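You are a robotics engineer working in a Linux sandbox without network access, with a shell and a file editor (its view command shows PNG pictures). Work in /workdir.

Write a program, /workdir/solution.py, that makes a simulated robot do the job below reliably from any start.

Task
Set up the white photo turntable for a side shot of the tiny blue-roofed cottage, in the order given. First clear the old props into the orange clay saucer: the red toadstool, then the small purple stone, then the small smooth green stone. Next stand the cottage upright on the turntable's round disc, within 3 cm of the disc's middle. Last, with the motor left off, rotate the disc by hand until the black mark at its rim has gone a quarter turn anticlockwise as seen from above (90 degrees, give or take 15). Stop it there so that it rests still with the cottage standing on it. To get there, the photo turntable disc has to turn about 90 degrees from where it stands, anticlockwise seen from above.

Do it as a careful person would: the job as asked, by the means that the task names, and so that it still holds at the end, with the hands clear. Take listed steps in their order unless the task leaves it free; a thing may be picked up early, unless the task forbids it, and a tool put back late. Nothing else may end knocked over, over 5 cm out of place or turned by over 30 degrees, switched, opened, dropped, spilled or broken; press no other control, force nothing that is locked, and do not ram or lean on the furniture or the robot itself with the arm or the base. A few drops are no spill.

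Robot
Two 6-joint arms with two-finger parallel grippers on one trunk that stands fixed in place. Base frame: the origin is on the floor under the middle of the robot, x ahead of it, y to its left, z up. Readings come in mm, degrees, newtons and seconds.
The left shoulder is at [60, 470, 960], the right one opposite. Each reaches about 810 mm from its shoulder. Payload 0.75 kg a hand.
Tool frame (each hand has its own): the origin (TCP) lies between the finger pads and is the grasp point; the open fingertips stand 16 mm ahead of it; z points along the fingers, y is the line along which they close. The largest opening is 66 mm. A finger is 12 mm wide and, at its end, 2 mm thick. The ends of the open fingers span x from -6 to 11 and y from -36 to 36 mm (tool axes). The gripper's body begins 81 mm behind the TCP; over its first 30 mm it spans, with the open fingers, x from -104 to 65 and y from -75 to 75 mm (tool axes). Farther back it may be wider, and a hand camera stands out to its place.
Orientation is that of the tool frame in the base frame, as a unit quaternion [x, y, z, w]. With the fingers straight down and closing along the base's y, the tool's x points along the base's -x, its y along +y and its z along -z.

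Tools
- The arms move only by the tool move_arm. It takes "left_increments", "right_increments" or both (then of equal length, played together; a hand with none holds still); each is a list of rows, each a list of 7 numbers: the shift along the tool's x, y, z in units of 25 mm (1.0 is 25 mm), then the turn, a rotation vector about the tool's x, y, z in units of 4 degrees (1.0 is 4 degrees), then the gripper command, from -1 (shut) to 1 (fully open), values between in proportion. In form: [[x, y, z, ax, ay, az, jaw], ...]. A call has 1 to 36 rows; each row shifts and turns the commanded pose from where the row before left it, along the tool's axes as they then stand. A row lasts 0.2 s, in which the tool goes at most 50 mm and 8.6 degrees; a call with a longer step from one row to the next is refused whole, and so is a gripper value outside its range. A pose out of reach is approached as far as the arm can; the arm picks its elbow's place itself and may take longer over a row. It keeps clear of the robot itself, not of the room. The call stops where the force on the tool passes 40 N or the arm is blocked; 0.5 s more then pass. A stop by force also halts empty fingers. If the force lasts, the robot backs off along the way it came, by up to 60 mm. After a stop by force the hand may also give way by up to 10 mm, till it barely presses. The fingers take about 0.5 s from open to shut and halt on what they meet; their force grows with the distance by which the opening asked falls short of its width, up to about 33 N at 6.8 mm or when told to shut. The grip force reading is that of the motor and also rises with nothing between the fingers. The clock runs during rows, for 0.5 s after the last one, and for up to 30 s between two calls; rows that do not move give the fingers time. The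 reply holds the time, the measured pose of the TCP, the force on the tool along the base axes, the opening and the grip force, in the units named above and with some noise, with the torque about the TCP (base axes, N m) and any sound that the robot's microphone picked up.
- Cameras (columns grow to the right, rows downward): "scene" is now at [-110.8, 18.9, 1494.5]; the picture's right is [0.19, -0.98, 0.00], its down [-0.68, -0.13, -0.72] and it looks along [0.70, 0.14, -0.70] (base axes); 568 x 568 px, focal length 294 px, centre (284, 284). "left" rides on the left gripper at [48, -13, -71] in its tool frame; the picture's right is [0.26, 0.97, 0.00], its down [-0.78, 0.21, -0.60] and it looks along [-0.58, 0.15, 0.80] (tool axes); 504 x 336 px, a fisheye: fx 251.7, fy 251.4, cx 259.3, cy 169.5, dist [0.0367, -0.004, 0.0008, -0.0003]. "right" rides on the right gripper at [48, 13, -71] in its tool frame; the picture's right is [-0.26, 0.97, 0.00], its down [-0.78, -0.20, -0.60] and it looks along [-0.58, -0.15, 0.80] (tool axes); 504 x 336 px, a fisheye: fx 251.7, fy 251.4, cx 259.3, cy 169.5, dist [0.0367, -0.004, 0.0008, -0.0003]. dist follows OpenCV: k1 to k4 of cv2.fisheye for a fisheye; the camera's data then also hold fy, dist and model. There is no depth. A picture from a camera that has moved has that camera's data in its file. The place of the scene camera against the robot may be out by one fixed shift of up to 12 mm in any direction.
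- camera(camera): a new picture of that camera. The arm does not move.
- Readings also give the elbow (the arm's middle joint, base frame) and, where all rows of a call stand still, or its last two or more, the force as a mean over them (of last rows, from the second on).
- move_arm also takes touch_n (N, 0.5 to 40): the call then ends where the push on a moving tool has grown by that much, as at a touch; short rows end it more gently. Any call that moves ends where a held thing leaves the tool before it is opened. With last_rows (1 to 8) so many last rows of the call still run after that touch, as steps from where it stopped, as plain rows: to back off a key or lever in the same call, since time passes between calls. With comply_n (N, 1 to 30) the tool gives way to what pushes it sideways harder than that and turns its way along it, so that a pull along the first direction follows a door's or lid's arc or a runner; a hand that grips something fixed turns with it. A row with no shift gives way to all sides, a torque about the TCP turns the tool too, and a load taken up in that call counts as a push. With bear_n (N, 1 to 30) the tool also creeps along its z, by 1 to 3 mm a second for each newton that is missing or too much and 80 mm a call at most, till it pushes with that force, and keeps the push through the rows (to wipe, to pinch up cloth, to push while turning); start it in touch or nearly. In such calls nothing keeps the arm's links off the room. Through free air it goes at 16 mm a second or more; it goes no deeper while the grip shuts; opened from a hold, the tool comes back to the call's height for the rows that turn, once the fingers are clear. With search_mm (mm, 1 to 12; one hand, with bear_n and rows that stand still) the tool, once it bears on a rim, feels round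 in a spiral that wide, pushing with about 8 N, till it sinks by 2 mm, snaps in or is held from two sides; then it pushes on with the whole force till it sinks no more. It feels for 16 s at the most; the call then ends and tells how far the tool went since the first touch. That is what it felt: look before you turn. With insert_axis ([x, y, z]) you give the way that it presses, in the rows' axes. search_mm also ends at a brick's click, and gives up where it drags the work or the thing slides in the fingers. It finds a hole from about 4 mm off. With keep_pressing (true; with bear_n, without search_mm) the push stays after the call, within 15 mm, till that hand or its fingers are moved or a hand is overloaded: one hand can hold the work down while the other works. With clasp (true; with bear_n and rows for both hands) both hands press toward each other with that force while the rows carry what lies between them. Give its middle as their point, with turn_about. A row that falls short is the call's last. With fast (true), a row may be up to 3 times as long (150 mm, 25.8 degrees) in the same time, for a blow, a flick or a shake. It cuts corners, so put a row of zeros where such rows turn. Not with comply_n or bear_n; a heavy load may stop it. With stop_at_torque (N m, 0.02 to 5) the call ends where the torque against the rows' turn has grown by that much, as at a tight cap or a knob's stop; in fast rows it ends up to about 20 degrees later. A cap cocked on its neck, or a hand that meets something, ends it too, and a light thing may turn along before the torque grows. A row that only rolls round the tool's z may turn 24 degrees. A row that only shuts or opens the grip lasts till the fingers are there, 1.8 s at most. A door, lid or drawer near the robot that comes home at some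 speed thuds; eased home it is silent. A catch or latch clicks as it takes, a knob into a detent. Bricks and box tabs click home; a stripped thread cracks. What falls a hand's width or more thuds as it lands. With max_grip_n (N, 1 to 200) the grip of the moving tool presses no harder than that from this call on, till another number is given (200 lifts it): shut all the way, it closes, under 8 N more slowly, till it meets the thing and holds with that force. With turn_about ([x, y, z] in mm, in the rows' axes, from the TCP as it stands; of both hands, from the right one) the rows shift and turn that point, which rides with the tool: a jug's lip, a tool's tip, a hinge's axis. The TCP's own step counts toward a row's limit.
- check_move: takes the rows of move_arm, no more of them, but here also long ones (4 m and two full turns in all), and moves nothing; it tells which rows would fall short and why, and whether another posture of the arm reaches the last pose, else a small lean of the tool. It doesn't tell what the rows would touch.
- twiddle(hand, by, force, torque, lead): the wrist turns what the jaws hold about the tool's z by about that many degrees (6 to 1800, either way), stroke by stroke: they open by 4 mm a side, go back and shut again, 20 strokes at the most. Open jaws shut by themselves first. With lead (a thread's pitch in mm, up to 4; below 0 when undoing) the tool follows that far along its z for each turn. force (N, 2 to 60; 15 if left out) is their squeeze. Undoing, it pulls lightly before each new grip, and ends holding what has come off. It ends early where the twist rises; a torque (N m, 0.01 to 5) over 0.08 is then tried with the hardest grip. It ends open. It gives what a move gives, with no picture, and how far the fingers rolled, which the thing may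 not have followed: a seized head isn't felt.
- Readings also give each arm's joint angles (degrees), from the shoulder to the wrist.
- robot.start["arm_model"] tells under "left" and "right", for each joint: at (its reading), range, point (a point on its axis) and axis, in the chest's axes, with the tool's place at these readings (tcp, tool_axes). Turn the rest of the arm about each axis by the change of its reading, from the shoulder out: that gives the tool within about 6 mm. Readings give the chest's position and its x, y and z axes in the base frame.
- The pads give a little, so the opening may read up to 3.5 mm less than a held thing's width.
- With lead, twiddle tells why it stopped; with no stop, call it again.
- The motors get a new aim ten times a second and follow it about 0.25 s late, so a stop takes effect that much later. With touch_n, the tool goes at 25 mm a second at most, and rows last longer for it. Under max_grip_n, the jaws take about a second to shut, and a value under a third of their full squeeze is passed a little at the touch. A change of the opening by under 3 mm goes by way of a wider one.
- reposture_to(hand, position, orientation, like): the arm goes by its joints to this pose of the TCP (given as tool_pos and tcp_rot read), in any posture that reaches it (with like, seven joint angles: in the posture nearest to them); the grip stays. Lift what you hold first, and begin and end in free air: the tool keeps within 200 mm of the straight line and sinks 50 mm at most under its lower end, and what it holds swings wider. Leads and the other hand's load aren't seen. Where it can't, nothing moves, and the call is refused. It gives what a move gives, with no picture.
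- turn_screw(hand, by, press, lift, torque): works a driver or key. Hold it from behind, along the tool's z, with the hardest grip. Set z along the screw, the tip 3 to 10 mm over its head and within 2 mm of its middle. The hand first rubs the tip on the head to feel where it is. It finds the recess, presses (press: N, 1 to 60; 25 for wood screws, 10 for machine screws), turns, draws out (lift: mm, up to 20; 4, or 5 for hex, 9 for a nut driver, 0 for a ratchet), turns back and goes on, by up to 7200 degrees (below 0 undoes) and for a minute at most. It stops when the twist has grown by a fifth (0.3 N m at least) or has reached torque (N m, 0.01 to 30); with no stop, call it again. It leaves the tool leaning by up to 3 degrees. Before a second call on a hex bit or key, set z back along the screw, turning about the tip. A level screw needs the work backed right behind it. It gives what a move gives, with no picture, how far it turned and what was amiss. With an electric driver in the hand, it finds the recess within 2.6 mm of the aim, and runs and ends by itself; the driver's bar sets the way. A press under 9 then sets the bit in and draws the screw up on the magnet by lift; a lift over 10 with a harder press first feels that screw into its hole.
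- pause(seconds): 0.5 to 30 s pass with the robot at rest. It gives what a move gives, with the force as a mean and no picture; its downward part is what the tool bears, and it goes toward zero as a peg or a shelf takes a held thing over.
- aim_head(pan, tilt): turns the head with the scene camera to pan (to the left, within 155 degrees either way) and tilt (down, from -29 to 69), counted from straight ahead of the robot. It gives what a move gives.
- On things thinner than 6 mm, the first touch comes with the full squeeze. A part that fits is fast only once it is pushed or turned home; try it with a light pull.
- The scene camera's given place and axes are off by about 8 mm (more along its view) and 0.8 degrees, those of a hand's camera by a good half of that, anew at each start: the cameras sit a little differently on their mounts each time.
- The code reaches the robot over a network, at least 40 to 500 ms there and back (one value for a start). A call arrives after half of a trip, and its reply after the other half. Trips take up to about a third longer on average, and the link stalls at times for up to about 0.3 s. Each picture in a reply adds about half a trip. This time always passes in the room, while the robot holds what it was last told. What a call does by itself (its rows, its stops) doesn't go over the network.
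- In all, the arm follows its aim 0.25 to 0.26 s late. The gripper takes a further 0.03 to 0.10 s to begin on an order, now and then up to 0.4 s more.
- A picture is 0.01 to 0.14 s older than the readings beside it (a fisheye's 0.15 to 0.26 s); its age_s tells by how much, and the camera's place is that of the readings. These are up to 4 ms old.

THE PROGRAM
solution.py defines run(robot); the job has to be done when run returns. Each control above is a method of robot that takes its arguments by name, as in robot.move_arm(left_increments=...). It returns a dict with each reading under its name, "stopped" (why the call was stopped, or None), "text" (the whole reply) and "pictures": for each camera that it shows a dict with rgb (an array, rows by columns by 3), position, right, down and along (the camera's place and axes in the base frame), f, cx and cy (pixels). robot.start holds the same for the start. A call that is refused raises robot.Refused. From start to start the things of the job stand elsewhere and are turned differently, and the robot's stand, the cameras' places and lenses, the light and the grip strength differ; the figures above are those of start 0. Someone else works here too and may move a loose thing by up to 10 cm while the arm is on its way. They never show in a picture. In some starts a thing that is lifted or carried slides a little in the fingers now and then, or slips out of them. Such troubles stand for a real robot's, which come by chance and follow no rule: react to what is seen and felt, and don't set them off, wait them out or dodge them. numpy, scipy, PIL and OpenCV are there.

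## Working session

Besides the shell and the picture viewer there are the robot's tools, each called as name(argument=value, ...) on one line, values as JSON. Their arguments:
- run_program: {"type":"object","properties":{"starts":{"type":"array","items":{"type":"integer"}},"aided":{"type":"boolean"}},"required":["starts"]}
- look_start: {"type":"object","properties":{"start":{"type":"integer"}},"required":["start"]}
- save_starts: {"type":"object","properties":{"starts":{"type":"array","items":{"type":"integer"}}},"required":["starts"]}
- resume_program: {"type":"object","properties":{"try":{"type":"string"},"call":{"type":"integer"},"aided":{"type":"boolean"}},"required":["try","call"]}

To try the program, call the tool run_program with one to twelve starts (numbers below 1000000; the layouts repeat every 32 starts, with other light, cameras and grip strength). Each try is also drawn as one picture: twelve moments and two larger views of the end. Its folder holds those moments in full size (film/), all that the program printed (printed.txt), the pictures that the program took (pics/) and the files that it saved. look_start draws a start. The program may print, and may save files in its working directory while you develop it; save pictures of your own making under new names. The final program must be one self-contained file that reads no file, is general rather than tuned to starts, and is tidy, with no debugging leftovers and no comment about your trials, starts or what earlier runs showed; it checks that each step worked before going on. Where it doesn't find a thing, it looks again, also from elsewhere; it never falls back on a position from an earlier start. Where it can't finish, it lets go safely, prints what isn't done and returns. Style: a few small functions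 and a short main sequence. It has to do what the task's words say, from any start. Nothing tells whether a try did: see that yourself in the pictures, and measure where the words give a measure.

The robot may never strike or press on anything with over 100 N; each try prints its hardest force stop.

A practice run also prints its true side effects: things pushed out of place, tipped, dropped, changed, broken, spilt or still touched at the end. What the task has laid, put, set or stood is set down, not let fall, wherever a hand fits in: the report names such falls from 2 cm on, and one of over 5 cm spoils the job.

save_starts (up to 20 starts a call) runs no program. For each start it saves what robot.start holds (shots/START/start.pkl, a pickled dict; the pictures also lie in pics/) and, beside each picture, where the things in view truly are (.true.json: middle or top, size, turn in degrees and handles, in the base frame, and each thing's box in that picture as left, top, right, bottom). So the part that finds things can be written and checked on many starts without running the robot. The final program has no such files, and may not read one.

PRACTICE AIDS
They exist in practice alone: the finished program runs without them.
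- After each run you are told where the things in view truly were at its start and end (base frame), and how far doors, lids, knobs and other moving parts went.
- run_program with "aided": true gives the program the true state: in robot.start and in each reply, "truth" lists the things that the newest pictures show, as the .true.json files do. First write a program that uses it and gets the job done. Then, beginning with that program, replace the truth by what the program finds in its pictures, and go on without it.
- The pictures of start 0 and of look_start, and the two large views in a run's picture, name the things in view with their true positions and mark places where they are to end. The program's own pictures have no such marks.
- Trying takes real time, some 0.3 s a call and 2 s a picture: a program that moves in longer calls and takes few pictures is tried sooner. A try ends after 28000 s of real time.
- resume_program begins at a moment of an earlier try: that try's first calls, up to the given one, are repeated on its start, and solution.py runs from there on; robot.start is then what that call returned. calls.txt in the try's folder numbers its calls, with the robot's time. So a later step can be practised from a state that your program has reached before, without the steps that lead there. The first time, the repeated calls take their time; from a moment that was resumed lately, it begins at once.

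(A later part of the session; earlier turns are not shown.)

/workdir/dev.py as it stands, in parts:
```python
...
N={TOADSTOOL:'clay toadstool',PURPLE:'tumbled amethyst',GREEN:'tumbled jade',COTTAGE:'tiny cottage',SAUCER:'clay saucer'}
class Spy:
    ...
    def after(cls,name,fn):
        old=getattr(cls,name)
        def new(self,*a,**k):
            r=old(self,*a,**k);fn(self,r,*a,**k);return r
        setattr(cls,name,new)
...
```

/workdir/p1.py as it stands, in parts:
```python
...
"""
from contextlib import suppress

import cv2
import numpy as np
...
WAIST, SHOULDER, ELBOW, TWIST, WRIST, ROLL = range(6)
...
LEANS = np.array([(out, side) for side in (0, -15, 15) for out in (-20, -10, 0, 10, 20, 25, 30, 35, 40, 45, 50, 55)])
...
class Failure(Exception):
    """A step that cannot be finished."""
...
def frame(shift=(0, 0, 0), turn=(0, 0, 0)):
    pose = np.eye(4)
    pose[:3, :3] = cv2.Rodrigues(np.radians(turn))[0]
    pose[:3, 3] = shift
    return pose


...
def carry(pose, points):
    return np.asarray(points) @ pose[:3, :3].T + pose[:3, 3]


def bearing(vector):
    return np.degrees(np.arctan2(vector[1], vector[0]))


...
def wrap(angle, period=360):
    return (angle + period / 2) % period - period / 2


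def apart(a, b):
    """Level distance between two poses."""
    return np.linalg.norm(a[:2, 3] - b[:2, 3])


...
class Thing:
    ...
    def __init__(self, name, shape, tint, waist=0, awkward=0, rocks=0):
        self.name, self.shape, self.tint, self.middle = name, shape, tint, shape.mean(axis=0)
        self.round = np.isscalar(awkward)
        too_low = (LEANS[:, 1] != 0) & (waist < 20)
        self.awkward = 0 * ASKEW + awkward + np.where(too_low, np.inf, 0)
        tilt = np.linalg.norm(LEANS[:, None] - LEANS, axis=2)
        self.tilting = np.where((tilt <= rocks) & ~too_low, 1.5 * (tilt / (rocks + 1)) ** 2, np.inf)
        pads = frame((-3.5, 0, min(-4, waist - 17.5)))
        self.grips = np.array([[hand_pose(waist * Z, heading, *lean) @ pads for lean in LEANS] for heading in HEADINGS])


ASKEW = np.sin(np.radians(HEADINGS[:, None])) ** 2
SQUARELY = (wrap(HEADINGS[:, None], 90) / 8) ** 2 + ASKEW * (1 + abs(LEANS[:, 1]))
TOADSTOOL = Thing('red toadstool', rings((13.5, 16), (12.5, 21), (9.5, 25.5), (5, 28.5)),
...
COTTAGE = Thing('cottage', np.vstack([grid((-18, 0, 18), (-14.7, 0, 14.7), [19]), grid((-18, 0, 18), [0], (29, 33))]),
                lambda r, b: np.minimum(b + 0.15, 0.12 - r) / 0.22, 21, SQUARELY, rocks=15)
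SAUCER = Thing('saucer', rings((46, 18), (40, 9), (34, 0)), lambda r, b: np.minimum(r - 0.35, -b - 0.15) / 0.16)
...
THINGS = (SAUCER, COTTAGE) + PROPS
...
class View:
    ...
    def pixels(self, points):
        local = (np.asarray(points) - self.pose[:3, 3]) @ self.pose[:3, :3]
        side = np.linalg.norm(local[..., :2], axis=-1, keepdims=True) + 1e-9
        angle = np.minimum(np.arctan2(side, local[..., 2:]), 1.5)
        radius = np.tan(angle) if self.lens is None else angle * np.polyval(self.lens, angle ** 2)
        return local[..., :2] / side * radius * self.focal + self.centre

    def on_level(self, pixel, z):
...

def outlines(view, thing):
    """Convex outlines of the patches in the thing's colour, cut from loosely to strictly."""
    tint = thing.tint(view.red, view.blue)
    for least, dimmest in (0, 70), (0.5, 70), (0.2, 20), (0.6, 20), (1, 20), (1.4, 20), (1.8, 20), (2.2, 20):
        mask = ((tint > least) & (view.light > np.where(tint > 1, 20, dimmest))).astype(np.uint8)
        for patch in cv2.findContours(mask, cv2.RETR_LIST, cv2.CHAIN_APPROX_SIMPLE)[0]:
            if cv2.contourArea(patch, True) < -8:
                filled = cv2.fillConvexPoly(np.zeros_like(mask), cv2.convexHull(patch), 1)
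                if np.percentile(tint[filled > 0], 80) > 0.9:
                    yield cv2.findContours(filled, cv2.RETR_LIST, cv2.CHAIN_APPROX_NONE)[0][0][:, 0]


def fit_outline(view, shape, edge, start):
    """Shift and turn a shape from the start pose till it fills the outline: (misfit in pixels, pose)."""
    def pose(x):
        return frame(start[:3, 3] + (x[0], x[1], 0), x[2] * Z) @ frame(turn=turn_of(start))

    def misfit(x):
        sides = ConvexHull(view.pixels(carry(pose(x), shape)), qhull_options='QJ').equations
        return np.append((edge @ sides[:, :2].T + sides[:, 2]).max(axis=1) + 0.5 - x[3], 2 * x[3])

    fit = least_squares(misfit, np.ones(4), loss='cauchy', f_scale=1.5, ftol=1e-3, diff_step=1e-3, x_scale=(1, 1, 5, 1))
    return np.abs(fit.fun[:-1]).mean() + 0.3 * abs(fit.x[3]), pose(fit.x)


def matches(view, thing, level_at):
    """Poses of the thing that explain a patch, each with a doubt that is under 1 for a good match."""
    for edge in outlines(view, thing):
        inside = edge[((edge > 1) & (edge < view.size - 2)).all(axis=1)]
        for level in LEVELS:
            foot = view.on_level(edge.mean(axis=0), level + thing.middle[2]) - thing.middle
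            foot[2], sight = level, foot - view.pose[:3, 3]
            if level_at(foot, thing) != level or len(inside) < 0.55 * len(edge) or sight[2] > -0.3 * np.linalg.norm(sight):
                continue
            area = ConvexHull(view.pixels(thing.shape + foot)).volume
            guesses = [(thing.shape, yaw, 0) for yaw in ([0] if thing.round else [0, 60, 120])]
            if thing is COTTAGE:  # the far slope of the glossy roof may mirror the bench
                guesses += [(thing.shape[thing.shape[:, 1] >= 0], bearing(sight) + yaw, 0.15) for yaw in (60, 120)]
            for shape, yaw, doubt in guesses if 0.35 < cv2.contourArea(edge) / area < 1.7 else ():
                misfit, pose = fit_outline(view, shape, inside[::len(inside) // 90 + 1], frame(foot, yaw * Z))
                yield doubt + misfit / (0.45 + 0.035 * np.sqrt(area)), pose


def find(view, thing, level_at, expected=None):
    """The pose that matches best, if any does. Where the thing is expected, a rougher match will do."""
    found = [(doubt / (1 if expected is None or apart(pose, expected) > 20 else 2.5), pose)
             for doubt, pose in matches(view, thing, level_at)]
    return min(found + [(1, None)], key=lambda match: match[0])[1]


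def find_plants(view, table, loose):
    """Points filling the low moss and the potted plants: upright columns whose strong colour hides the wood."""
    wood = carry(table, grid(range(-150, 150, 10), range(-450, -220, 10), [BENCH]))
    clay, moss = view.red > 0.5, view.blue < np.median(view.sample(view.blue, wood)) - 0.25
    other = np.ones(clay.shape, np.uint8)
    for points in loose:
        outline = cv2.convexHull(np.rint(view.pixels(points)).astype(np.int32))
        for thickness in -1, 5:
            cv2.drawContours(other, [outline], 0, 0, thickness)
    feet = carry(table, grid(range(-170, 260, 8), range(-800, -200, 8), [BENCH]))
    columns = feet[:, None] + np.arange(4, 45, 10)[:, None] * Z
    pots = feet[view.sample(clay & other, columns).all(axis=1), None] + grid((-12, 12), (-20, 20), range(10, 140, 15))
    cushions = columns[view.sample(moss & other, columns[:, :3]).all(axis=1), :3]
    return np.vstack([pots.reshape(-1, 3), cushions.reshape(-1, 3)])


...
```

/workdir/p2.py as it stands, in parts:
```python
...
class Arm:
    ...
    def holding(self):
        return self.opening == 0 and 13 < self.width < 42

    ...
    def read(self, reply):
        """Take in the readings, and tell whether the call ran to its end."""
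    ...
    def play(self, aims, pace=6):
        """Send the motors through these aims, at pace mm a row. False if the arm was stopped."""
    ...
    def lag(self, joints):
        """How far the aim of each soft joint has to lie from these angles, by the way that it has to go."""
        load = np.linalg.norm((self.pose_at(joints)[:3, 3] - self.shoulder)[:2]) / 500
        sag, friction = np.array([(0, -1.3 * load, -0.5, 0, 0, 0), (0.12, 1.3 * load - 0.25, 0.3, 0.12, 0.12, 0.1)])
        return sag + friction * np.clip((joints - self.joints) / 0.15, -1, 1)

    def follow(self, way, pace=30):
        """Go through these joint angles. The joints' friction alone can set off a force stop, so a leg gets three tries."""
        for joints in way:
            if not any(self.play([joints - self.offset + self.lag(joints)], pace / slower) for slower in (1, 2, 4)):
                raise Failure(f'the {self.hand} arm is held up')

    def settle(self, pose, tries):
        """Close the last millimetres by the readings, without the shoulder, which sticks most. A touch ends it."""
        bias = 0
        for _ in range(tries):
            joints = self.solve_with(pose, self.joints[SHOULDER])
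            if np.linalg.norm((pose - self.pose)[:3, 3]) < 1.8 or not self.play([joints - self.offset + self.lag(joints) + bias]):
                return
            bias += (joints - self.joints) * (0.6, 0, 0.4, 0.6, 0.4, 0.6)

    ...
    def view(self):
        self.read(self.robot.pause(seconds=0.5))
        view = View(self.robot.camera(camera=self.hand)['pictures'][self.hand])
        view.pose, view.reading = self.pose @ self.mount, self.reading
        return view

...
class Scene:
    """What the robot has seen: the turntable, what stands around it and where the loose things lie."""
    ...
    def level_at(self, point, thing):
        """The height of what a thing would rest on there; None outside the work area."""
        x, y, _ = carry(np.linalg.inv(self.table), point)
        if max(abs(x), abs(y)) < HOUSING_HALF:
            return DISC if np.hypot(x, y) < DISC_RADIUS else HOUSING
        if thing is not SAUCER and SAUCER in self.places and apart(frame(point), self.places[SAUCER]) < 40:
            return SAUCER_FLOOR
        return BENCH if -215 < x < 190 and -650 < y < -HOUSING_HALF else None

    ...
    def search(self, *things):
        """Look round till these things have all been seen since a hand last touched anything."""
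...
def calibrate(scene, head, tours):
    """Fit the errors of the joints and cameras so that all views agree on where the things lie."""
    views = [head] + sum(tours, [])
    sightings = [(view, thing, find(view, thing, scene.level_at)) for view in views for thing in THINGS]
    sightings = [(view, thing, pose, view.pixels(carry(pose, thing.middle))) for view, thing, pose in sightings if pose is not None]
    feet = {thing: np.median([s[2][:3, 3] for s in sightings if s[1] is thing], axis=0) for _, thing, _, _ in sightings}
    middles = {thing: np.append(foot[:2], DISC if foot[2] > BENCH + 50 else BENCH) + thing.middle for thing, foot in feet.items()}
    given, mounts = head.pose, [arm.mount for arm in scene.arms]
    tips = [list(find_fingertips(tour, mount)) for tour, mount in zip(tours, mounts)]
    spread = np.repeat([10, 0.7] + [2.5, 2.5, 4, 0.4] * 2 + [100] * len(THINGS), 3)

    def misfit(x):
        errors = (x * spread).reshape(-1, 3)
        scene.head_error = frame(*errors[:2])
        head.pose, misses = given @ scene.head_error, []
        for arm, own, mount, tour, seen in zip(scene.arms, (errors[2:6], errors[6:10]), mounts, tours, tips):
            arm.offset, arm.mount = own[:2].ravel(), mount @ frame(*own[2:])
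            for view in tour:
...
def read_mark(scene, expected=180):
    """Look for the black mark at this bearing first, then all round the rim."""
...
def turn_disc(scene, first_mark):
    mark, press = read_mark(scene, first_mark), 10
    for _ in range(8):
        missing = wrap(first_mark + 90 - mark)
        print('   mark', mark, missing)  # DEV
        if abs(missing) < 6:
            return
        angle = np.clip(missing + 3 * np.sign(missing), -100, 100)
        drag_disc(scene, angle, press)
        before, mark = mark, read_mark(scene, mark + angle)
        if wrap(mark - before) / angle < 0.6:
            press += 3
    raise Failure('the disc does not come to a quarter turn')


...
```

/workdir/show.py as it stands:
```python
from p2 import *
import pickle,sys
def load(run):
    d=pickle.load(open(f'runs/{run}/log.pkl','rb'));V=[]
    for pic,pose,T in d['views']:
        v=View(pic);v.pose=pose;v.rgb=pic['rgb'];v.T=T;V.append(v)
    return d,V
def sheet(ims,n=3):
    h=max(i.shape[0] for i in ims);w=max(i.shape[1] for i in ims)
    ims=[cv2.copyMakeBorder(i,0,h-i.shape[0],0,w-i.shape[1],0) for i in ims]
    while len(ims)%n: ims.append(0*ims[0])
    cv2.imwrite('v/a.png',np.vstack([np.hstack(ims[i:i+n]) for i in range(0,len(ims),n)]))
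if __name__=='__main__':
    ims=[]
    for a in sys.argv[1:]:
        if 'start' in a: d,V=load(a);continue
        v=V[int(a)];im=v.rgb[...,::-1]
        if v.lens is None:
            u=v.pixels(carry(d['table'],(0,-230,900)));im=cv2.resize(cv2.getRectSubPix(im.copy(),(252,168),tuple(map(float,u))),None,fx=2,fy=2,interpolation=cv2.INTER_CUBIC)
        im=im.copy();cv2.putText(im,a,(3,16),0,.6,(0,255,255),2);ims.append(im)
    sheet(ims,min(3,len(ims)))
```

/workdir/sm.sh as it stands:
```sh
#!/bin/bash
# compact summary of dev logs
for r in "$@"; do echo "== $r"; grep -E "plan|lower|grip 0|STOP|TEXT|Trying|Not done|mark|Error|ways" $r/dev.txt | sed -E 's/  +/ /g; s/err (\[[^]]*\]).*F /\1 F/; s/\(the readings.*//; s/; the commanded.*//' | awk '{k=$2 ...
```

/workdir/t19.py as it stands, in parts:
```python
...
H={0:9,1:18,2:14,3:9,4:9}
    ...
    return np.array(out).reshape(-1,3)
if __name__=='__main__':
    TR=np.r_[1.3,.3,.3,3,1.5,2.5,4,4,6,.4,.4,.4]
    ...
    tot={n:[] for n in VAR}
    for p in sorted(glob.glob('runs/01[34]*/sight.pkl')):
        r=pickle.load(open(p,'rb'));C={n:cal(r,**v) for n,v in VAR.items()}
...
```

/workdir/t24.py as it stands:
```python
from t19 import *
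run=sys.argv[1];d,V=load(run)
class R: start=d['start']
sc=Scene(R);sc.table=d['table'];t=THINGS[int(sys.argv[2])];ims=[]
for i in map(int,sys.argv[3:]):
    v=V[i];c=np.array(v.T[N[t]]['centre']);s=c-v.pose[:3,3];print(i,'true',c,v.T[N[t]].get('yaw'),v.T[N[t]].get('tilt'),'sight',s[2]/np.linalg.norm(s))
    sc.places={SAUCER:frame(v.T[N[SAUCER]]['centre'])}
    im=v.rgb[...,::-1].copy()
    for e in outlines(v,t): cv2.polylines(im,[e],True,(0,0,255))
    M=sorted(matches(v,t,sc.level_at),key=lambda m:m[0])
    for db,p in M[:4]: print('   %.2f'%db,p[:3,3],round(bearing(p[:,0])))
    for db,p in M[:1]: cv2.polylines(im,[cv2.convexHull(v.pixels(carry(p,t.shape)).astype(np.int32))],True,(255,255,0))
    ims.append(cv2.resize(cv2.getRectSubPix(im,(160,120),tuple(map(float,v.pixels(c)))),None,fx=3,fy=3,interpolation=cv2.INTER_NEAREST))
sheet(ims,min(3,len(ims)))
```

View /workdir/v/a.png

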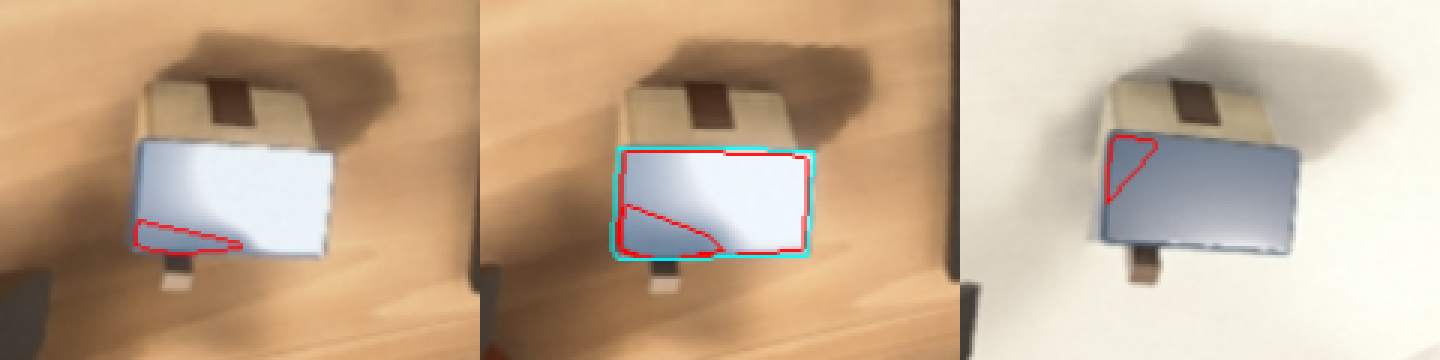

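```bash
cd /workdir && awk '$1>=80 && $1<=160' runs/014_start155/dev.txt | cut -c1-170; awk '$1>=128 && $1<=145' runs/014_start155/trace.txt | cut -c1-180
```

```text
   80    look 16 red[583. 336. 988.]0
   85    lower left err [ 0.1 -0.6  1.2] [ 0.1  0.2 -0.2] lag [ 0.  -1.4  0.4  0.9 -0.5 -0.7] F [10.4, -7.0, 4.2]
   88    grip 0 22.1 17.8 [ 581.9  335.7 1010.3]
   91    lift 22.1 [ 541.6  313.2 1073.4]
   91    plan red toadstool 4.2 left 30 [50, 0] 50 [ 493. -123.  884.] 76 28
   98       TRUE clay toadstool [459.0, -84.0, 962.0] -88.0 1
   98       TRUE tumbled amethyst [573.0, 274.0, 997.0] 12.0 0
   98       TRUE photo turntable disc [540.0, 270.0, 982.0] 0.7 None
   98    look 17 pur[573. 271. 988.]23 cot[473.  15. 880.]-4 sau[ 470. -122.  880.]0
  104    lower left err [ 0.2 -0.6  2.5] [ 0.1 -0.5  0. ] lag [ 0.1 -2.   0.7 -0.2 -0.8 -0.1] F [11.0, -18.4, 2.4]
  105    grip 33 33.3 0.1 [ 490.1 -123.9  906.5]
  109    lift 33.3 [457.5 -91.6 972.6]
  110    grip 56 56.1 0.0 [457.2 -91.2 973. ]
  111       TRUE clay toadstool [487.0, -118.0, 898.0] -88.0 0
  111    look 18 red[ 487. -121.  884.]0 sau[ 477. -122.  880.]0 gre[565. -49. 880.]154
  118    look 19 red[ 485. -119.  884.]0 sau[ 474. -122.  880.]0 pur[573. 271. 988.]-156 cot[473.  15. 880.]-4 gre[567. -48. 880.]-30
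  118    plan purple stone 6.9 left 180 [25, 0] 30 [416. -54. 880.] 53 50
  131    look 20 pur[574. 272. 988.]18
  137    lower left err [ 1.1 -0.9  2.5] [ 0.2 -0.3 -0. ] lag [ 0.1 -1.4  0.5  0.2 -0.3 -0.1] F [15.3, -9.6, 10.5]
  140    grip 0 17.5 19.2 [ 575.7  273.4 1008.4]
  143    lift 17.5 [ 551.4  264.8 1067. ]
  143    plan purple stone 6.1 left 180 [25, 0] 30 [416. -54. 880.] 0 50
  157    lower left err [ 1.1 -0.6  3. ] [ 0.1 -0.   0.2] lag [-0.3 -1.7  1.  -0.2 -1.1 -0.4] F [9.7, -13.4, 4.8]
  158    grip 28 28.4 0.1 [416.5 -53.1 898.3]
128.9 l aim [-33.   37.1  33.5  26.9  91.9 -48.7] lag [-0.2 -0.8  0.   0.5 -0.4 -0.4] raw [26.7 44.5] p [ 542.6  264.1 1119.5] F [-3  3  1] w 56.1
129.9 l aim [-33.   33.7  46.4  27.   81.3 -52.6] lag [-0.  -2.8  0.6  0.1 -0.7 -0. ] raw [25.3 57. ] p [ 549.6  260.2 1067.9] F [ 23 -15   8] w 56.1
131.0 l aim [-33.   33.7  46.4  27.   81.3 -52.6] lag [ 0.  -2.6  0.1  0.  -0.4 -0. ] raw [25.1 57.4] p [ 549.2  260.3 1067.7] F [ 22 -15   9] w 56.1
133.3 l aim [-29.7  37.9  50.3  25.   73.3 -46.8] lag [ 0.2 -0.4  0.4 -0.1 -0.7  0.2] raw [27.1 61.2] p [ 573.6  271.1 1031.3] F [ 4 -3  8] w 56.1
134.1 l aim [-29.9  36.9  52.2  25.4  71.7 -47.7] lag [ 0.1 -1.4 -0.2  0.  -0.2 -0.2] raw [27.1 63.5] p [ 573.5  271.3 1019.2] F [15 -9  8] w 56.1
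135.3 l aim [-29.8  36.8  54.6  25.7  69.2 -48.5] lag [ 0.1 -1.4  0.5  0.3 -0.6 -0.3] raw [27.1 65.3] p [ 574.1  270.6 1010.4] F [12 -8  7] w 56.1
136.2 l aim [-29.8  36.8  55.   25.8  69.  -48.6] lag [ 0.  -1.5  0.6  0.4 -0.6 -0.2] raw [27.  65.6] p [ 574.2  271.  1008.7] F [12 -8  9] w 56.1
137.0 l aim [-29.9  36.8  55.2  25.9  68.9 -48.5] lag [ 0.1 -1.4  0.5  0.2 -0.3 -0.1] raw [27.  65.7] p [ 574.7  270.6 1008.6] F [ 15 -10  10] w 56.1
139.7 l aim [-29.9  36.8  55.2  25.9  68.9 -48.5] lag [-0.2 -1.1 -0.1 -0.1  0.4 -0.2] raw [26.7 66.4] p [ 575.7  273.4 1008.4] F [ 19 -11  11] w 17.5
141.7 l aim [-29.7  36.5  49.1  25.3  73.7 -46.4] lag [-0.  -1.5 -0.8  0.   0.1  0. ] raw [26.7 61.1] p [ 575.4  273.1 1035.9] F [-14   9 -10] w 17.5
143.1 l aim [-32.1  31.7  48.9  26.   78.1 -47.5] lag [-0.1 -2.7 -0.8  0.1  0.1 -0.2] raw [23.3 60.7] p [ 551.4  264.8 1067. ] F [ 2  1 -8] w 17.5
```

```bash
cd /workdir && cat > t25.py <<'EOF'
# detection statistics of one thing over all calibrated views
from t19 import *
import p1
def stats(t,runs,show=False):
    good=bad=hov=hovok=0;ims=[];E=[]
    for p in runs:
        run=p.split('/')[1];d,V=load(run);r=pickle.load(open(p,'rb'))
        class R: start=d['start']
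        sc=Scene(R);sc.table=d['table']
        for o in r['views'][1:]:
            v=V[o['i']]
            if N[t] not in v.T or (run[9:] in('129','100') and o['arm']==1): continue
            c=np.array(v.T[N[t]]['centre']);sc.places={SAUCER:frame(v.T[N[SAUCER]]['centre'])}
            if min(abs(c[2]-H[THINGS.index(t)]-l) for l in LEVELS)>12: continue
            px=v.pixels(c);hover=o['arm'] is not None and np.linalg.norm(c-v.pose[:3,3])<175 and abs(px[0]-255)<45 and 30<px[1]<120
            pose=p1.find(v,t,sc.level_at,frame(c) if hover else None)
            ok=pose is not None and np.linalg.norm(pose[:2,3]-c[:2])<16
            good+=ok;bad+=pose is not None and not ok;hov+=hover;hovok+=hover and ok
            if ok and hover: E.append(np.r_[pose[:2,3]-c[:2]-(d['table'][:2,3]-V[14].T['turntable disc']['top'][:2]),wrap(bearing(pose[:,0])-v.T[N[t]]['yaw'],180)])
            if (pose is not None or hover) and not ok:
                if pose is not None: px=v.pixels(carry(pose,t.middle))
                im=cv2.resize(cv2.getRectSubPix(v.rgb[...,::-1].copy(),(120,120),tuple(map(float,px))),None,fx=2,fy=2,interpolation=cv2.INTER_CUBIC)
                if pose is not None: cv2.polylines(im,[cv2.convexHull(((v.pixels(carry(pose,t.shape))-px+60)*2).astype(np.int32))],True,(255,255,0))
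                cv2.putText(im,f'{run[9:]}:{o["i"]} {t.name[:3]}',(3,16),0,.5,(0,255,255),2);ims.append(im)
    print(t.name,'good',good,'bad',bad,'hover',hovok,'/',hov,'err',np.std(E,0),np.abs(E).max(0),flush=True)
    return ims
if __name__=='__main__':
    runs=sorted(glob.glob('runs/01[34]*/sight.pkl'))
    ims=sum([stats(THINGS[int(i)],runs) for i in sys.argv[1:]],[])
    if ims: sheet(ims,6)
EOF
(python t25.py 1 > /tmp/o1.txt &); time python t25.py 2; sleep 15; cat /tmp/o1.txt
```

```text
red toadstool good 331 bad 3 hover 38 / 39 err [ 2.1  4.2 56.7] [ 6.2 13.5 89.4]
real	0m47.267s
user	0m46.110s
sys	0m0.880s
```

```bash
cd /workdir && sleep 30; cat /tmp/o1.txt; python - <<'EOF'
s=open('p1.py').read()
a=s.index("def outlines");b=s.index("def fit_outline")
s=s[:a]+'''def outlines(view, thing):
    """Convex outlines of the patches in the thing's colour, cut from loosely to strictly, and whether each is vivid."""
    tint = thing.tint(view.red, view.blue)
    for least, dimmest in (0, 70), (0.3, 70), (0.6, 70), (0.2, 20), (0.6, 20), (1, 20), (1.4, 20), (1.8, 20), (2.2, 20):
        mask = ((tint > least) & (view.light > np.where(tint > 1, 20, dimmest))).astype(np.uint8)
        for patch in cv2.findContours(mask, cv2.RETR_LIST, cv2.CHAIN_APPROX_SIMPLE)[0]:
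            if cv2.contourArea(patch, True) < -8:
                filled = cv2.fillConvexPoly(np.zeros_like(mask), cv2.convexHull(patch), 1)
                most, best = np.percentile(tint[filled > 0], (40, 80))
                if most > 0:
                    yield cv2.findContours(filled, cv2.RETR_LIST, cv2.CHAIN_APPROX_NONE)[0][0][:, 0], best > 0.9


'''+s[b:]
a=s.index("def matches");b=s.index("def find_plants")
s=s[:a]+'''def matches(view, thing, level_at, expected):
    """Poses of the thing that explain a patch, each with a doubt that is under 1 for a good match.
    Where the thing is expected, a paler and rougher patch will do."""
    for (edge, vivid), level in product(outlines(view, thing), LEVELS):
        inside = edge[((edge > 1) & (edge < view.size - 2)).all(axis=1)]
        foot = view.on_level(edge.mean(axis=0), level + thing.middle[2]) - thing.middle
        foot[2], sight = level, foot - view.pose[:3, 3]
        awaited = expected is not None and apart(frame(foot), expected) < 20
        plain = len(inside) > 0.55 * len(edge) and sight[2] < -0.3 * np.linalg.norm(sight)
        if plain and (vivid or awaited) and level_at(foot, thing) == level:
            area = ConvexHull(view.pixels(thing.shape + foot)).volume
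            guesses = [(thing.shape, yaw, 0) for yaw in ([0] if thing.round else [0, 60, 120])]
            if thing is COTTAGE:  # the far slope of the glossy roof may mirror the bench
                guesses += [(thing.shape[thing.shape[:, 1] >= 0], bearing(sight) + yaw, 0.15) for yaw in (60, 120)]
            for shape, yaw, doubt in guesses if 0.35 < cv2.contourArea(edge) / area < 1.7 else ():
                misfit, pose = fit_outline(view, shape, inside[::len(inside) // 90 + 1], frame(foot, yaw * Z))
                yield (doubt + misfit / (0.45 + 0.035 * np.sqrt(area))) / (2.5 if awaited else 1), pose


def find(view, thing, level_at, expected=None):
    """The pose that matches best, if any does."""
    return min([*matches(view, thing, level_at, expected), (1, None)], key=lambda match: match[0])[1]


'''+s[b:]
s=s.replace("from contextlib import suppress\n","from contextlib import suppress\nfrom itertools import product\n")
s=s.replace("lambda r, b: np.minimum(b + 0.15, 0.12 - r) / 0.22, 21","lambda r, b: np.minimum(b + 0.15, 0.12 - r + 0.4 * np.minimum(b, 0.15)) / 0.24, 21")
open('p1.py','w').write(s)
s=open('p2.py').read()
s=s.replace("-215 < x < 190","-197 < x < 190").replace("13 < self.width < 42","13 < self.width < 47")
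s=s.replace("spread = np.repeat([10, 0.7] + [2.5, 2.5, 4, 0.4] * 2 + [100] * len(THINGS), 3)","spread = np.ravel([[10] * 3, [0.7] * 3] + [(1.5, 0.7, 0.7), (3, 2, 3), (4, 4, 6), [0.4] * 3] * 2 + [[100] * 3] * len(THINGS))")
open('p2.py','w').write(s)
EOF
sed -i 's/matches(v,t,sc.level_at)/matches(v,t,sc.level_at,frame(c))/' t24.py
(python t25.py 2 3 4 0 > /tmp/o1.txt; cp v/a.png v/b.png) & time python t25.py 1; cp v/a.png v/c.png; wait; cat /tmp/o1.txt
```

```text
cottage good 327 bad 0 hover 40 / 47 err [2.5 4.3 0.8] [ 5.8 14.9  2. ]
cottage good 341 bad 0 hover 47 / 47 err [2.4 4.  0.8] [ 6.  14.9  2.3]
red toadstool good 332 bad 0 hover 38 / 39 err [ 2.1  4.2 56.9] [ 6.2 13.5 89.4]
purple stone good 329 bad 2 hover 41 / 41 err [2.4 4.1 8.9] [ 6.1 14.3 36. ]
green stone good 324 bad 0 hover 27 / 27 err [2.7 3.5 7.6] [ 7.1 11.8 22.1]
saucer good 319 bad 0 hover 37 / 37 err [ 2.3  3.6 39.6] [ 8.  12.5 83.2]
real	1m56.586s
user	1m54.616s
sys	0m1.526s
```

```bash
cd /workdir && python - <<'EOF'
s=open('p2.py').read()
a=s.index("    def follow");b=s.index("    def settle")
s=s[:a]+'''    def head_for(self, joints, pace=6, bias=0):
        return self.play([joints - self.offset + self.lag(joints) + bias], pace)

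    def follow(self, way, pace=30):
        """Go through these joint angles. The friction of shoulder and elbow turning against each other
        can set off a force stop; then they first both lift the hand, and both lower it after."""
        def by_crest(joints):
            crest = (self.joints + joints) / 2
            crest[[SHOULDER, ELBOW]] = np.minimum(self.joints, joints)[[SHOULDER, ELBOW]] - 2
            return self.head_for(crest, pace) and self.head_for(joints, pace / 2)

        for joints in way:
            if not (self.head_for(joints, pace) or by_crest(joints) or by_crest(joints)):
                raise Failure(f'the {self.hand} arm is held up')

'''+s[b:]
s=s.replace("or not self.play([joints - self.offset + self.lag(joints) + bias]):","or not self.head_for(joints, bias=bias):")
s=s.replace("""    mark, press = read_mark(scene, first_mark), 10
    for _ in range(8):
        missing = wrap(first_mark + 90 - mark)
""","""    \"\"\"A quarter turn, counted from between where the mark stood at first and where picking things up has left it.\"\"\"
    mark, press = read_mark(scene, first_mark), 10
    goal = first_mark + 90 + np.clip(wrap(mark - first_mark) / 2, -6, 6)
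    for _ in range(8):
        missing = wrap(goal - mark)
""")
open('p2.py','w').write(s)
s=open('p1.py').read()
s=s.replace("ASKEW * (1 + abs(LEANS[:, 1]))","ASKEW * (1 + 0.6 * abs(LEANS[:, 1]))").replace("waist - 17.5","waist - 18.5")
open('p1.py','w').write(s)
EOF
grep -n "play(" p2.py; for r in 130 134 141 159; do ./sm.sh runs/014_start$r | grep -v -E "lower|grip 0"; done
```

```text
82:    def play(self, aims, pace=6):
99:        return self.play([joints - self.offset + self.lag(joints) + bias], pace)
134:        if not any(self.play([self.aim] * 3) for _ in range(3)):
555:    arm.play([arm.solve_with(frame(-press * Z) @ pose, arm.joints[SHOULDER]) + lag for pose in poses], pace=8)
== runs/014_start130
 80 plan red toadstool 2.8 left 300 [40, 0] 40 [ 411. -117. 884.] 78 40
 98 plan red toadstool 1.7 left 300 [40, 0] 40 [ 411. -117. 884.] 77 40
 124 plan purple stone 2.4 left 180 [25, 0] 25 [387. -89. 884.] 51 34
 146 plan purple stone 1.7 left 180 [25, 0] 25 [387. -89. 884.] 0 34
 165 plan green stone 3.2 right 165 [30, 0] 25 [ 375. -111. 884.] 67 90
 181 plan green stone 3.1 right 180 [30, 0] 25 [ 375. -111. 884.] 67 90
 197 plan green stone 2.2 right 180 [30, 0] 25 [ 375. -111. 884.] 66 90
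 218 plan cottage 6.6 right 0 [20, 0] 20 [415. -26. 880.] 60 50
 247 plan cottage 6.1 right 0 [20, 0] 20 [415. -26. 880.] 61 50
 290 plan cottage 2.5 left 0 [20, 0] 20 [536. 226. 988.] 43 59
 298 plan cottage 1.7 left 180 [20, 0] 20 [536. 226. 988.] 41 59
 317 plan cottage 0.5 left 180 [20, 0] 20 [536. 226. 988.] 41 59
 355 mark 182.0 88.5
 384 mark 269.0 1.5
== runs/014_start134
 66 plan red toadstool 1.1 left 345 [20, 0] 20 [464. 27. 884.] 60 50
 82 plan red toadstool 0.6 left 345 [20, 0] 20 [464. 27. 884.] 59 50
 106 plan purple stone 0.7 left 0 [10, 0] 10 [446. 58. 884.] 83 48
 124 plan purple stone 0.5 left 0 [10, 0] 10 [446. 58. 884.] 83 48
 141 plan green stone 2.1 right 180 [20, 0] 20 [429. 30. 884.] 57 37
 168 plan green stone 1.3 right 180 [20, 0] 25 [432. 25. 884.] 58 50
 184 plan cottage 3.0 left 270 [35, 0] 30 [540. 324. 988.] 46 80
 201 plan cottage 5.0 left 270 [45, 0] 40 [540. 324. 988.] 36 84
 217 plan cottage 1.2 left 270 [45, 0] 40 [540. 324. 988.] 36 84
 244 mark 179.0 91.5
 272 mark 271.5 -1.0
== runs/014_start141
 77 plan red toadstool 4.1 right 45 [50, 0] 50 [ 378. -166. 884.] 35 109
 102 plan red toadstool 1.5 right 45 [50, 0] 50 [ 378. -166. 884.] 35 109
 129 plan purple stone 5.3 right 120 [45, 0] 25 [ 343. -153. 884.] 36 79
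 141 plan purple stone 4.7 right 315 [45, 0] 25 [ 343. -153. 884.] 37 79
 156 plan purple stone 1.7 right 315 [45, 0] 25 [ 343. -153. 884.] 38 79
 181 plan green stone 0.6 right 0 [0, 0] 0 [ 349. -183. 884.] 80 88
 200 plan green stone 0.5 right 0 [0, 0] 0 [ 349. -183. 884.] 79 88
 217 plan cottage 3.6 right 0 [45, 0] 50 [488. 67. 988.] 84 43
 237 plan cottage 2.3 right 0 [45, 0] 50 [488. 67. 988.] 0 43
 271 mark 180.5 89.0
 299 mark 244.0 25.5
 322 mark 270.0 -0.5
== runs/014_start159
 73 plan red toadstool 4.5 left 330 [50, 0] 50 [ 456. -104. 884.] 40 41
 91 plan red toadstool 2.2 left 330 [50, 0] 50 [ 456. -104. 884.] 41 41
 120 plan purple stone 13.7 left 330 [35, 0] 35 [529. 99. 988.] 45 48
 148 plan purple stone 12.1 left 330 [35, 0] 35 [529. 99. 988.] 45 48
 176 plan purple stone 6.1 right 210 [55, 0] 30 [435. -72. 884.] 30 54
 199 plan purple stone 2.1 right 210 [55, 0] 30 [435. -72. 884.] 0 54
 225 plan green stone 0.8 right 195 [10, 0] 10 [419. -98. 884.] 77 66
 235 plan green stone 1.0 right 345 [10, 0] 10 [419. -98. 884.] 74 66
 254 plan green stone 0.7 right 345 [10, 0] 10 [422. -95. 884.] 75 65
 279 plan cottage 15.9 right 0 [50, -15] 56 [529. 99. 988.] 65 24
 312 plan cottage 13.3 right 0 [50, -15] 56 [529. 99. 988.] 67 24
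 345 plan cottage 2.8 left 270 [30, 0] 30 [586. 169. 988.] 49 47
 364 plan cottage 0.9 left 270 [30, 0] 30 [586. 169. 988.] 46 47
 374 TEXT left hand out of reach, approached as far as the arm can: row 1 (row 1: the arm can't take that pose from this posture; 
 397 mark 197.5 72.5
 424 mark 244.5 25.5
 448 mark 269.5 0.5
```

```bash
cd /workdir && awk '$1>=360 && $1<=400' runs/014_start159/dev.txt | cut -c1-260; awk '$1>=366 && $1<=382' runs/014_start159/trace.txt | cut -c1-180
```

```text
  360    grip 0 34.8 21.2 [ 533.4   89.8 1014.8]
  364    lift 34.8 [ 507.5  103.2 1076. ]
  364    plan cottage 0.9 left 270 [30, 0] 30 [586. 169. 988.] 46 47
  372    lower left err [-0.7  0.  24.6] [-0.1 -8.7  0. ] lag [ 0.2  0.4  0.9 -0.5  0.5  0.5] F [18.8, -10.7, 19.5]
  374 TEXT left hand out of reach, approached as far as the arm can: row 1 (row 1: the arm can't take that pose from this posture; short by 0.0 mm and 3.0 degrees)
  374    grip 46 46.0 0.2 [ 586.1  168.5 1037.1]
  378    lift 46.0 [ 548.7  189.7 1099.5]
  380    grip 56 55.9 0.1 [ 547.2  190.9 1097.6]
  381       TRUE tiny cottage [599.0, 164.0, 1006.0] -120.0 0
  381       TRUE photo turntable disc [590.0, 170.0, 982.0] 17.6 None
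  381    look 37 cot[597. 162. 988.]61
  386    look 38 red[ 441. -102.  884.]0 sau[430. -90. 880.]0 pur[435. -75. 884.]120 cot[599. 165. 988.]50 gre[417. -95. 884.]75
  397    mark 197.5 72.5
366.2 l aim [-28.9  33.4  45.5  -1.9  66.9   0.7] lag [ 0.3 -3.   0.2 -0.2 -0.4  0.1] raw [25.2 56.5] p [ 560.8  181.9 1075.6] F [ 25 -13   8] w 34.8
367.0 l aim [-28.9  33.4  45.9  -1.8  66.5   0.5] lag [ 0.2 -2.8 -0.1 -0.1 -0.2 -0.2] raw [25.  57.1] p [ 560.5  182.4 1074.5] F [ 25 -14   9] w 34.8
368.7 l aim [-29.   42.5  41.8  -1.7  63.1   0.4] lag [ 0.  -0.  -0.8  0.2 -0.1 -0.1] raw [31.3 53.7] p [ 586.5  168.4 1038.3] F [-20  11  -4] w 34.8
369.6 l aim [-29.1  40.9  45.   -1.6  60.6   0.5] lag [ 0.  -0.9  0.7  0.1  0.1 -0.2] raw [30.8 55.4] p [ 588.6  167.  1037.6] F [ 22 -11  15] w 34.8
370.6 l aim [-29.   40.3  48.7  -1.8  56.8   0.5] lag [ 0.1  0.   0.6 -0.2  0.7  0.2] raw [29.1 59.1] p [ 589.2  167.  1036.7] F [ 21 -11  19] w 34.8
371.4 l aim [-29.   38.7  52.5  -1.9  53.    0.8] lag [ 0.1  0.1  1.  -0.4  0.3  0.6] raw [27.4 62.6] p [ 587.6  167.9 1036.9] F [ 20 -11  20] w 34.8
372.3 l aim [-28.9  37.   56.6  -2.1  48.3   1. ] lag [ 0.2  0.4  0.9 -0.5  0.5  0.5] raw [25.4 66.9] p [ 586.2  168.5 1036.8] F [ 19 -11  20] w 34.8
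374.2 l aim [-28.9  37.   56.6  -2.1  48.3   1. ] lag [ 0.2  0.5  0.8 -0.6  0.7  0.7] raw [25.3 67. ] p [ 586.1  168.5 1037.1] F [ 3 -2  2] w 46.0
377.0 l aim [-29.2  34.9  49.7  -1.5  53.1   0.3] lag [ 0.1  0.4 -7.2 -0.1  6.8  0. ] raw [23.3 68.2] p [ 583.9  169.3 1052.8] F [ 5 -2 -6] w 46.0
378.5 l aim [-29.1  25.6  56.8  -1.6  54.8   0.3] lag [ 0.   0.6 -6.3  0.1  6.5 -0.3] raw [13.7 74.3] p [ 548.7  189.7 1099.5] F [ 19 -10   4] w 46.0
379.9 l aim [-29.1  25.6  56.8  -1.6  54.8   0.3] lag [ 0.1  1.1 -7.3 -0.4  7.2  0.5] raw [13.3 75.2] p [ 547.2  190.9 1097.6] F [ 20 -10   7] w 55.9
381.1 l aim [-29.1  25.6  56.8  -1.6  54.8   0.3] lag [ 0.2  1.1 -7.3 -0.7  7.1  0.9] raw [13.3 75.2] p [ 547.1  190.9 1097.7] F [18 -9  5] w 55.9
```

```bash
cd /workdir && awk '$1>=270 && $1<=365' runs/014_start159/dev.txt | cut -c1-200; ls runs/014_start159/film; ./sm.sh runs/014_start159 | grep -E "lower|grip"; python show.py 014_start159 33 34 35 36 37 38
```

```text
  270    lift 34.8 [409.9 -99.3 962.1]
  271    grip 56 55.9 0.0 [408.4 -99.2 962.2]
  272       TRUE clay toadstool [449.0, -105.0, 898.0] 8.0 0
  272       TRUE clay saucer [439.0, -91.0, 889.0] 82.0 0
  272       TRUE tumbled amethyst [439.0, -76.0, 893.0] -74.0 0
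  272       TRUE tumbled jade [422.0, -96.0, 894.0] -132.0 16
  272    look 31 red[ 445. -103.  884.]0 pur[436. -73. 884.]-69 sau[434. -89. 880.]0 gre[417. -93. 884.]70
  279    look 32 red[ 441. -101.  884.]0 sau[430. -91. 880.]0 pur[435. -76. 884.]120 cot[ 628. -213.  880.]0 gre[417. -95. 884.]75
  279    plan cottage 15.9 right 0 [50, -15] 56 [529.  99. 988.] 65 24
  302    look 33 cot[ 632. -212.  880.]5
  307    lower right err [0.5 0.  0.3] [0.5 0.3 0.2] lag [ 0.1 -1.6  0.1 -0.6 -0.1  0.3] F [10.2, 8.5, 0.3]
  308    grip 0 29.9 22.2 [ 631.6 -210.8  906.2]
  312    lift 27.3 [ 585.1 -205.4  969.4]
  312    plan cottage 13.3 right 0 [50, -15] 56 [529.  99. 988.] 67 24
  331    lower right err [-0.2 -0.1 14.1] [ 0.7 -2.8  0.1] lag [-0.  -1.1  0.7 -0.3  0.   0.2] F [19.5, 25.5, 12.6]
  334    grip 38 37.7 0.0 [ 527.5   98.2 1023.8]
  338    lift 37.7 [ 493.4   58.8 1091.2]
  339    grip 56 55.9 0.0 [ 493.3   57.1 1089.8]
  340       TRUE tiny cottage [536.0, 93.0, 1006.0] -119.0 0
  340       TRUE photo turntable disc [590.0, 170.0, 982.0] 17.9 None
  340    look 34 cot[534. 102. 988.]58
  345    look 35 red[ 441. -102.  884.]0 pur[436. -76. 884.]-58 sau[430. -90. 880.]0 gre[417. -95. 884.]75
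  345    plan cottage 2.8 left 270 [30, 0] 30 [586. 169. 988.] 49 47
  355    look 36 cot[533.  91. 988.]60
  359    lower left err [-0.4 -1.4  0.6] [0.2 0.1 0.1] lag [ 0.2 -1.6 -0.1  0.3 -0.  -0.2] F [14.0, -12.2, 5.5]
  360    grip 0 34.8 21.2 [ 533.4   89.8 1014.8]
  364    lift 34.8 [ 507.5  103.2 1076. ]
  364    plan cottage 0.9 left 270 [30, 0] 30 [586. 169. 988.] 46 47
00_0s.png
01_16s.png
02_41s.png
03_87s.png
04_109s.png
05_138s.png
06_173s.png
07_205s.png
08_250s.png
09_340s.png
10_386s.png
11_451s.png
 86 lower left [-0.1 -0.4 -0. ] F[6.6, -3.1, -0.7]
 87 grip 0 22.4 21.9 [ 664.2 133.8 1011.4]
 105 lower left [ 0.6 -0.9 3. ] F[5.7, -11.3, 0.2]
 143 lower left [ 0.9 -0.6 0.8] F[7.4, -3.7, 2.1]
 144 grip 0 17.2 22.0 [ 621.2 189.7 1006.7]
 163 lower left [ 0.2 -1.2 2.9] F[13.0, -13.7, 7.2]
 194 lower right [ 1.4 -0.3 1. ] F[4.8, 6.7, 1.3]
 196 grip 0 19.0 22.2 [ 517.2 94.1 1005.8]
 211 lower right [1.4 0.1 3.3] F[17.3, 11.3, 6.9]
 250 lower right [ 0.8 -0.4 0.1] F[15.3, 6.8, 6.1]
 251 grip 0 24.4 21.7 [ 477.9 -247.7 898.2]
 265 lower right [1.9 1. 4.7] F[11.3, 12.0, 8.4]
 307 lower right [0.5 0. 0.3] F[10.2, 8.5, 0.3]
 308 grip 0 29.9 22.2 [ 631.6 -210.8 906.2]
 331 lower right [-0.2 -0.1 14.1] F[19.5, 25.5, 12.6]
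 359 lower left [-0.4 -1.4 0.6] F[14.0, -12.2, 5.5]
 360 grip 0 34.8 21.2 [ 533.4 89.8 1014.8]
 372 lower left [-0.7 0. 24.6] F[18.8, -10.7, 19.5]
 405 lower left [0.7 0.7 1.3] F[13.9, -4.5, 9.5]
 433 lower left [0.7 0. 1. ] F[11.7, -4.6, 6.3]
```

View /workdir/v/a.png

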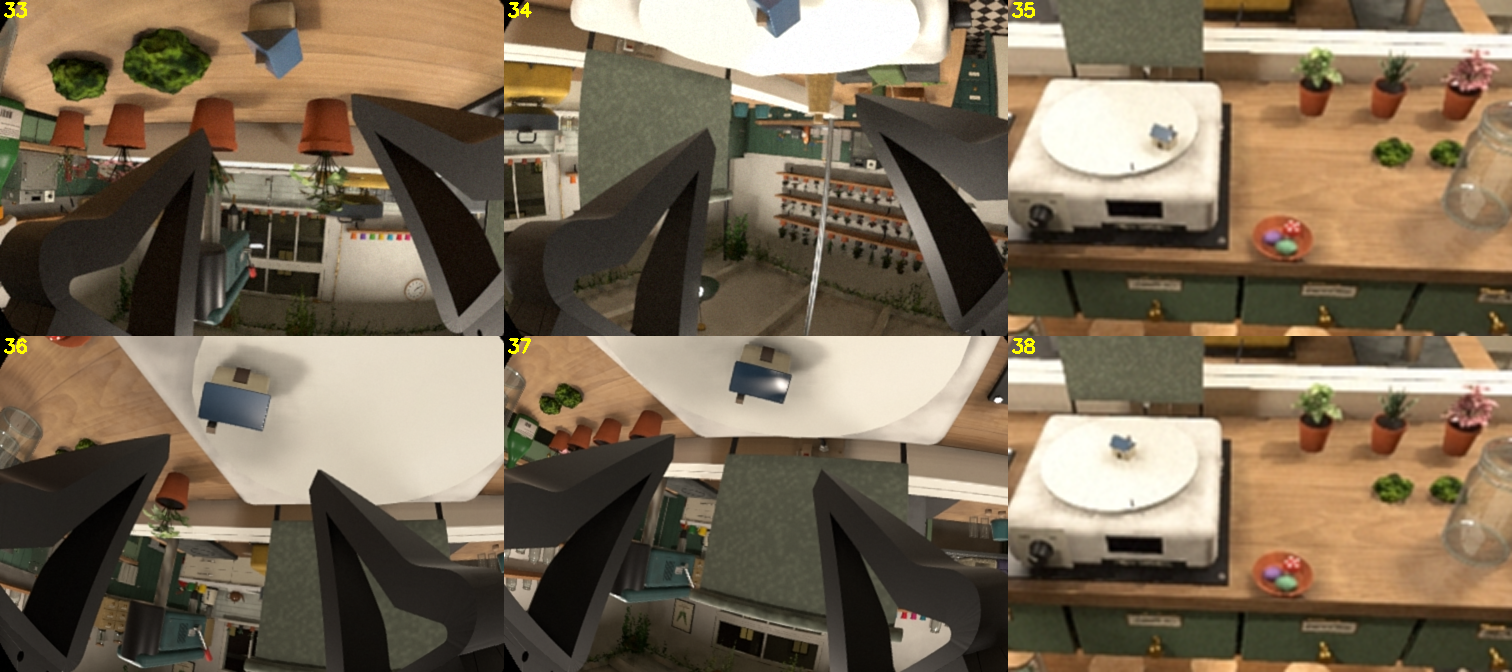

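```bash
cd /workdir && cat > t26.py <<'EOF'
import glob,re,sys
for p in sorted(sum([glob.glob(f'runs/{r}*/dev.txt') for r in sys.argv[1:]],[])):
    out='';held=False;name=''
    for l in open(p):
        m=re.search(r'plan (\w+).* (left|right) (\d+) \[(-?\d+), (-?\d+)\]',l)
        if m: name=m[1][:3]
        m=re.search(r'lower \w+ err \[([^\]]*)\]',l)
        if m:
            z=float(m[1].split()[2])
            if held: out+='>%.0f'%z;held=False
        m=re.search(r'grip 0 (\S+) (\S+)',l)
        if m: held=True;out+='  %s(w%.0f) %.0f'%(name,float(m[1]),z)
        if 'Trying' in l: out+=' T';held=False
        if 'STOPPED' in l: out+=' SLIP' if 'left the tool' in l else ' S'
        if 'Not done' in l: out+=' NOTDONE'
    s=p.split('/')[1];print(s,'L%02d'%(int(s.split('start')[1])%32),out)
EOF
python t26.py 007 009 010 011 012 013 014
```

```text
009_start0 L00   red(w25) -1>1  pur(w19) 1>4  gre(w24) 0>1  cot(w28) -2>-0
009_start9 L09   red(w26) -1>6  pur(w19) -0>7  gre(w24) 2>3  cot(w37) 4>0 NOTDONE
010_start68 L04 
010_start69 L05   red(w25) 1>1  pur(w19) -0>1  gre(w31) 0>3  cot(w29) -0>2  cot(w34) 4>-2
010_start76 L12   red(w25) -1>1  pur(w20) -1>2  gre(w26) -1 S T  gre(w25) 1 S T T T T T T T NOTDONE
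010_start77 L13   red(w23) 1>6 S T  pur(w24) 2>3  gre(w25) 2 S T  gre(w32) 2 S T S T T T T T T NOTDONE
010_start87 L23   red(w25) -0>-0 S T  pur(w19) -0>2  gre(w24) -0>1 T T T T T T T T NOTDONE
010_start95 L31   red(w23) 0>15  pur(w21) 15>6  gre(w24) -1>1  cot(w37) 4 SLIP T T T T T T T T NOTDONE
011_start95 L31 
012_start95 L31   red(w21) 8>1  pur(w21) 0
013_start100 L04   red(w25) 1>2  pur(w19) 1>3  gre(w30) 4>8  cot(w30) 0>2 NOTDONE
013_start108 L12   red(w25) 1>2  pur(w20) 0>2  gre(w26) 1>4  cot(w35) 10>13 NOTDONE
013_start109 L13   red(w23) -1>2  pur(w23) 2>3  gre(w24) 0>4  cot(w29) 1>2 NOTDONE
013_start114 L18   red(w0) 0 T  red(w25) -1>2  pur(w19) 2>1  gre(w24) 1>2  cot(w28) 0>1  cot(w29) 1>4 NOTDONE
013_start119 L23   red(w0) 1 T  red(w24) 2>3  pur(w20) 1>2  gre(w24) -0>3  cot(w29) 0>3  cot(w29) 0>2
013_start127 L31   red(w22) -1>-0  pur(w20) 0>3  gre(w24) 1>2  cot(w29) 1>1 T T  cot(w29) 1>2
014_start129 L01   red(w25) -1>2  pur(w19) 0>2  gre(w0) 11 T  gre(w22) 11>30  cot(w35) -0>2
014_start130 L02   red(w24) 1>1  pur(w19) 1>7  gre(w24) 1>4  cot(w28) 0>9  cot(w28) 1>-0
014_start131 L03   red(w26) 1>2  pur(w19) 1>4 S S S T S S S NOTDONE S S S
014_start134 L06   red(w23) 0>2  pur(w19) 1>4  gre(w24) 1>3  cot(w35) -0>1
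014_start140 L12   red(w26) -1>2  pur(w19) 1>4  gre(w26) 0>6 T  cot(w42) -5 T  cot(w43) 1 T T T T T  cot(w38) 1>1
014_start141 L13   red(w24) 1>4  pur(w22) 0>2  gre(w24) -0>1  cot(w29) 0>3
014_start155 L27   red(w22) 1>2  pur(w18) 2>3  pur(w20) 1>1  gre(w32) -1>5  cot(w28) -0>7
014_start159 L31   red(w22) -0>3  pur(w17) 1>3  pur(w19) 1>3  gre(w24) 0>5  cot(w30) 0>14  cot(w35) 1>25
```

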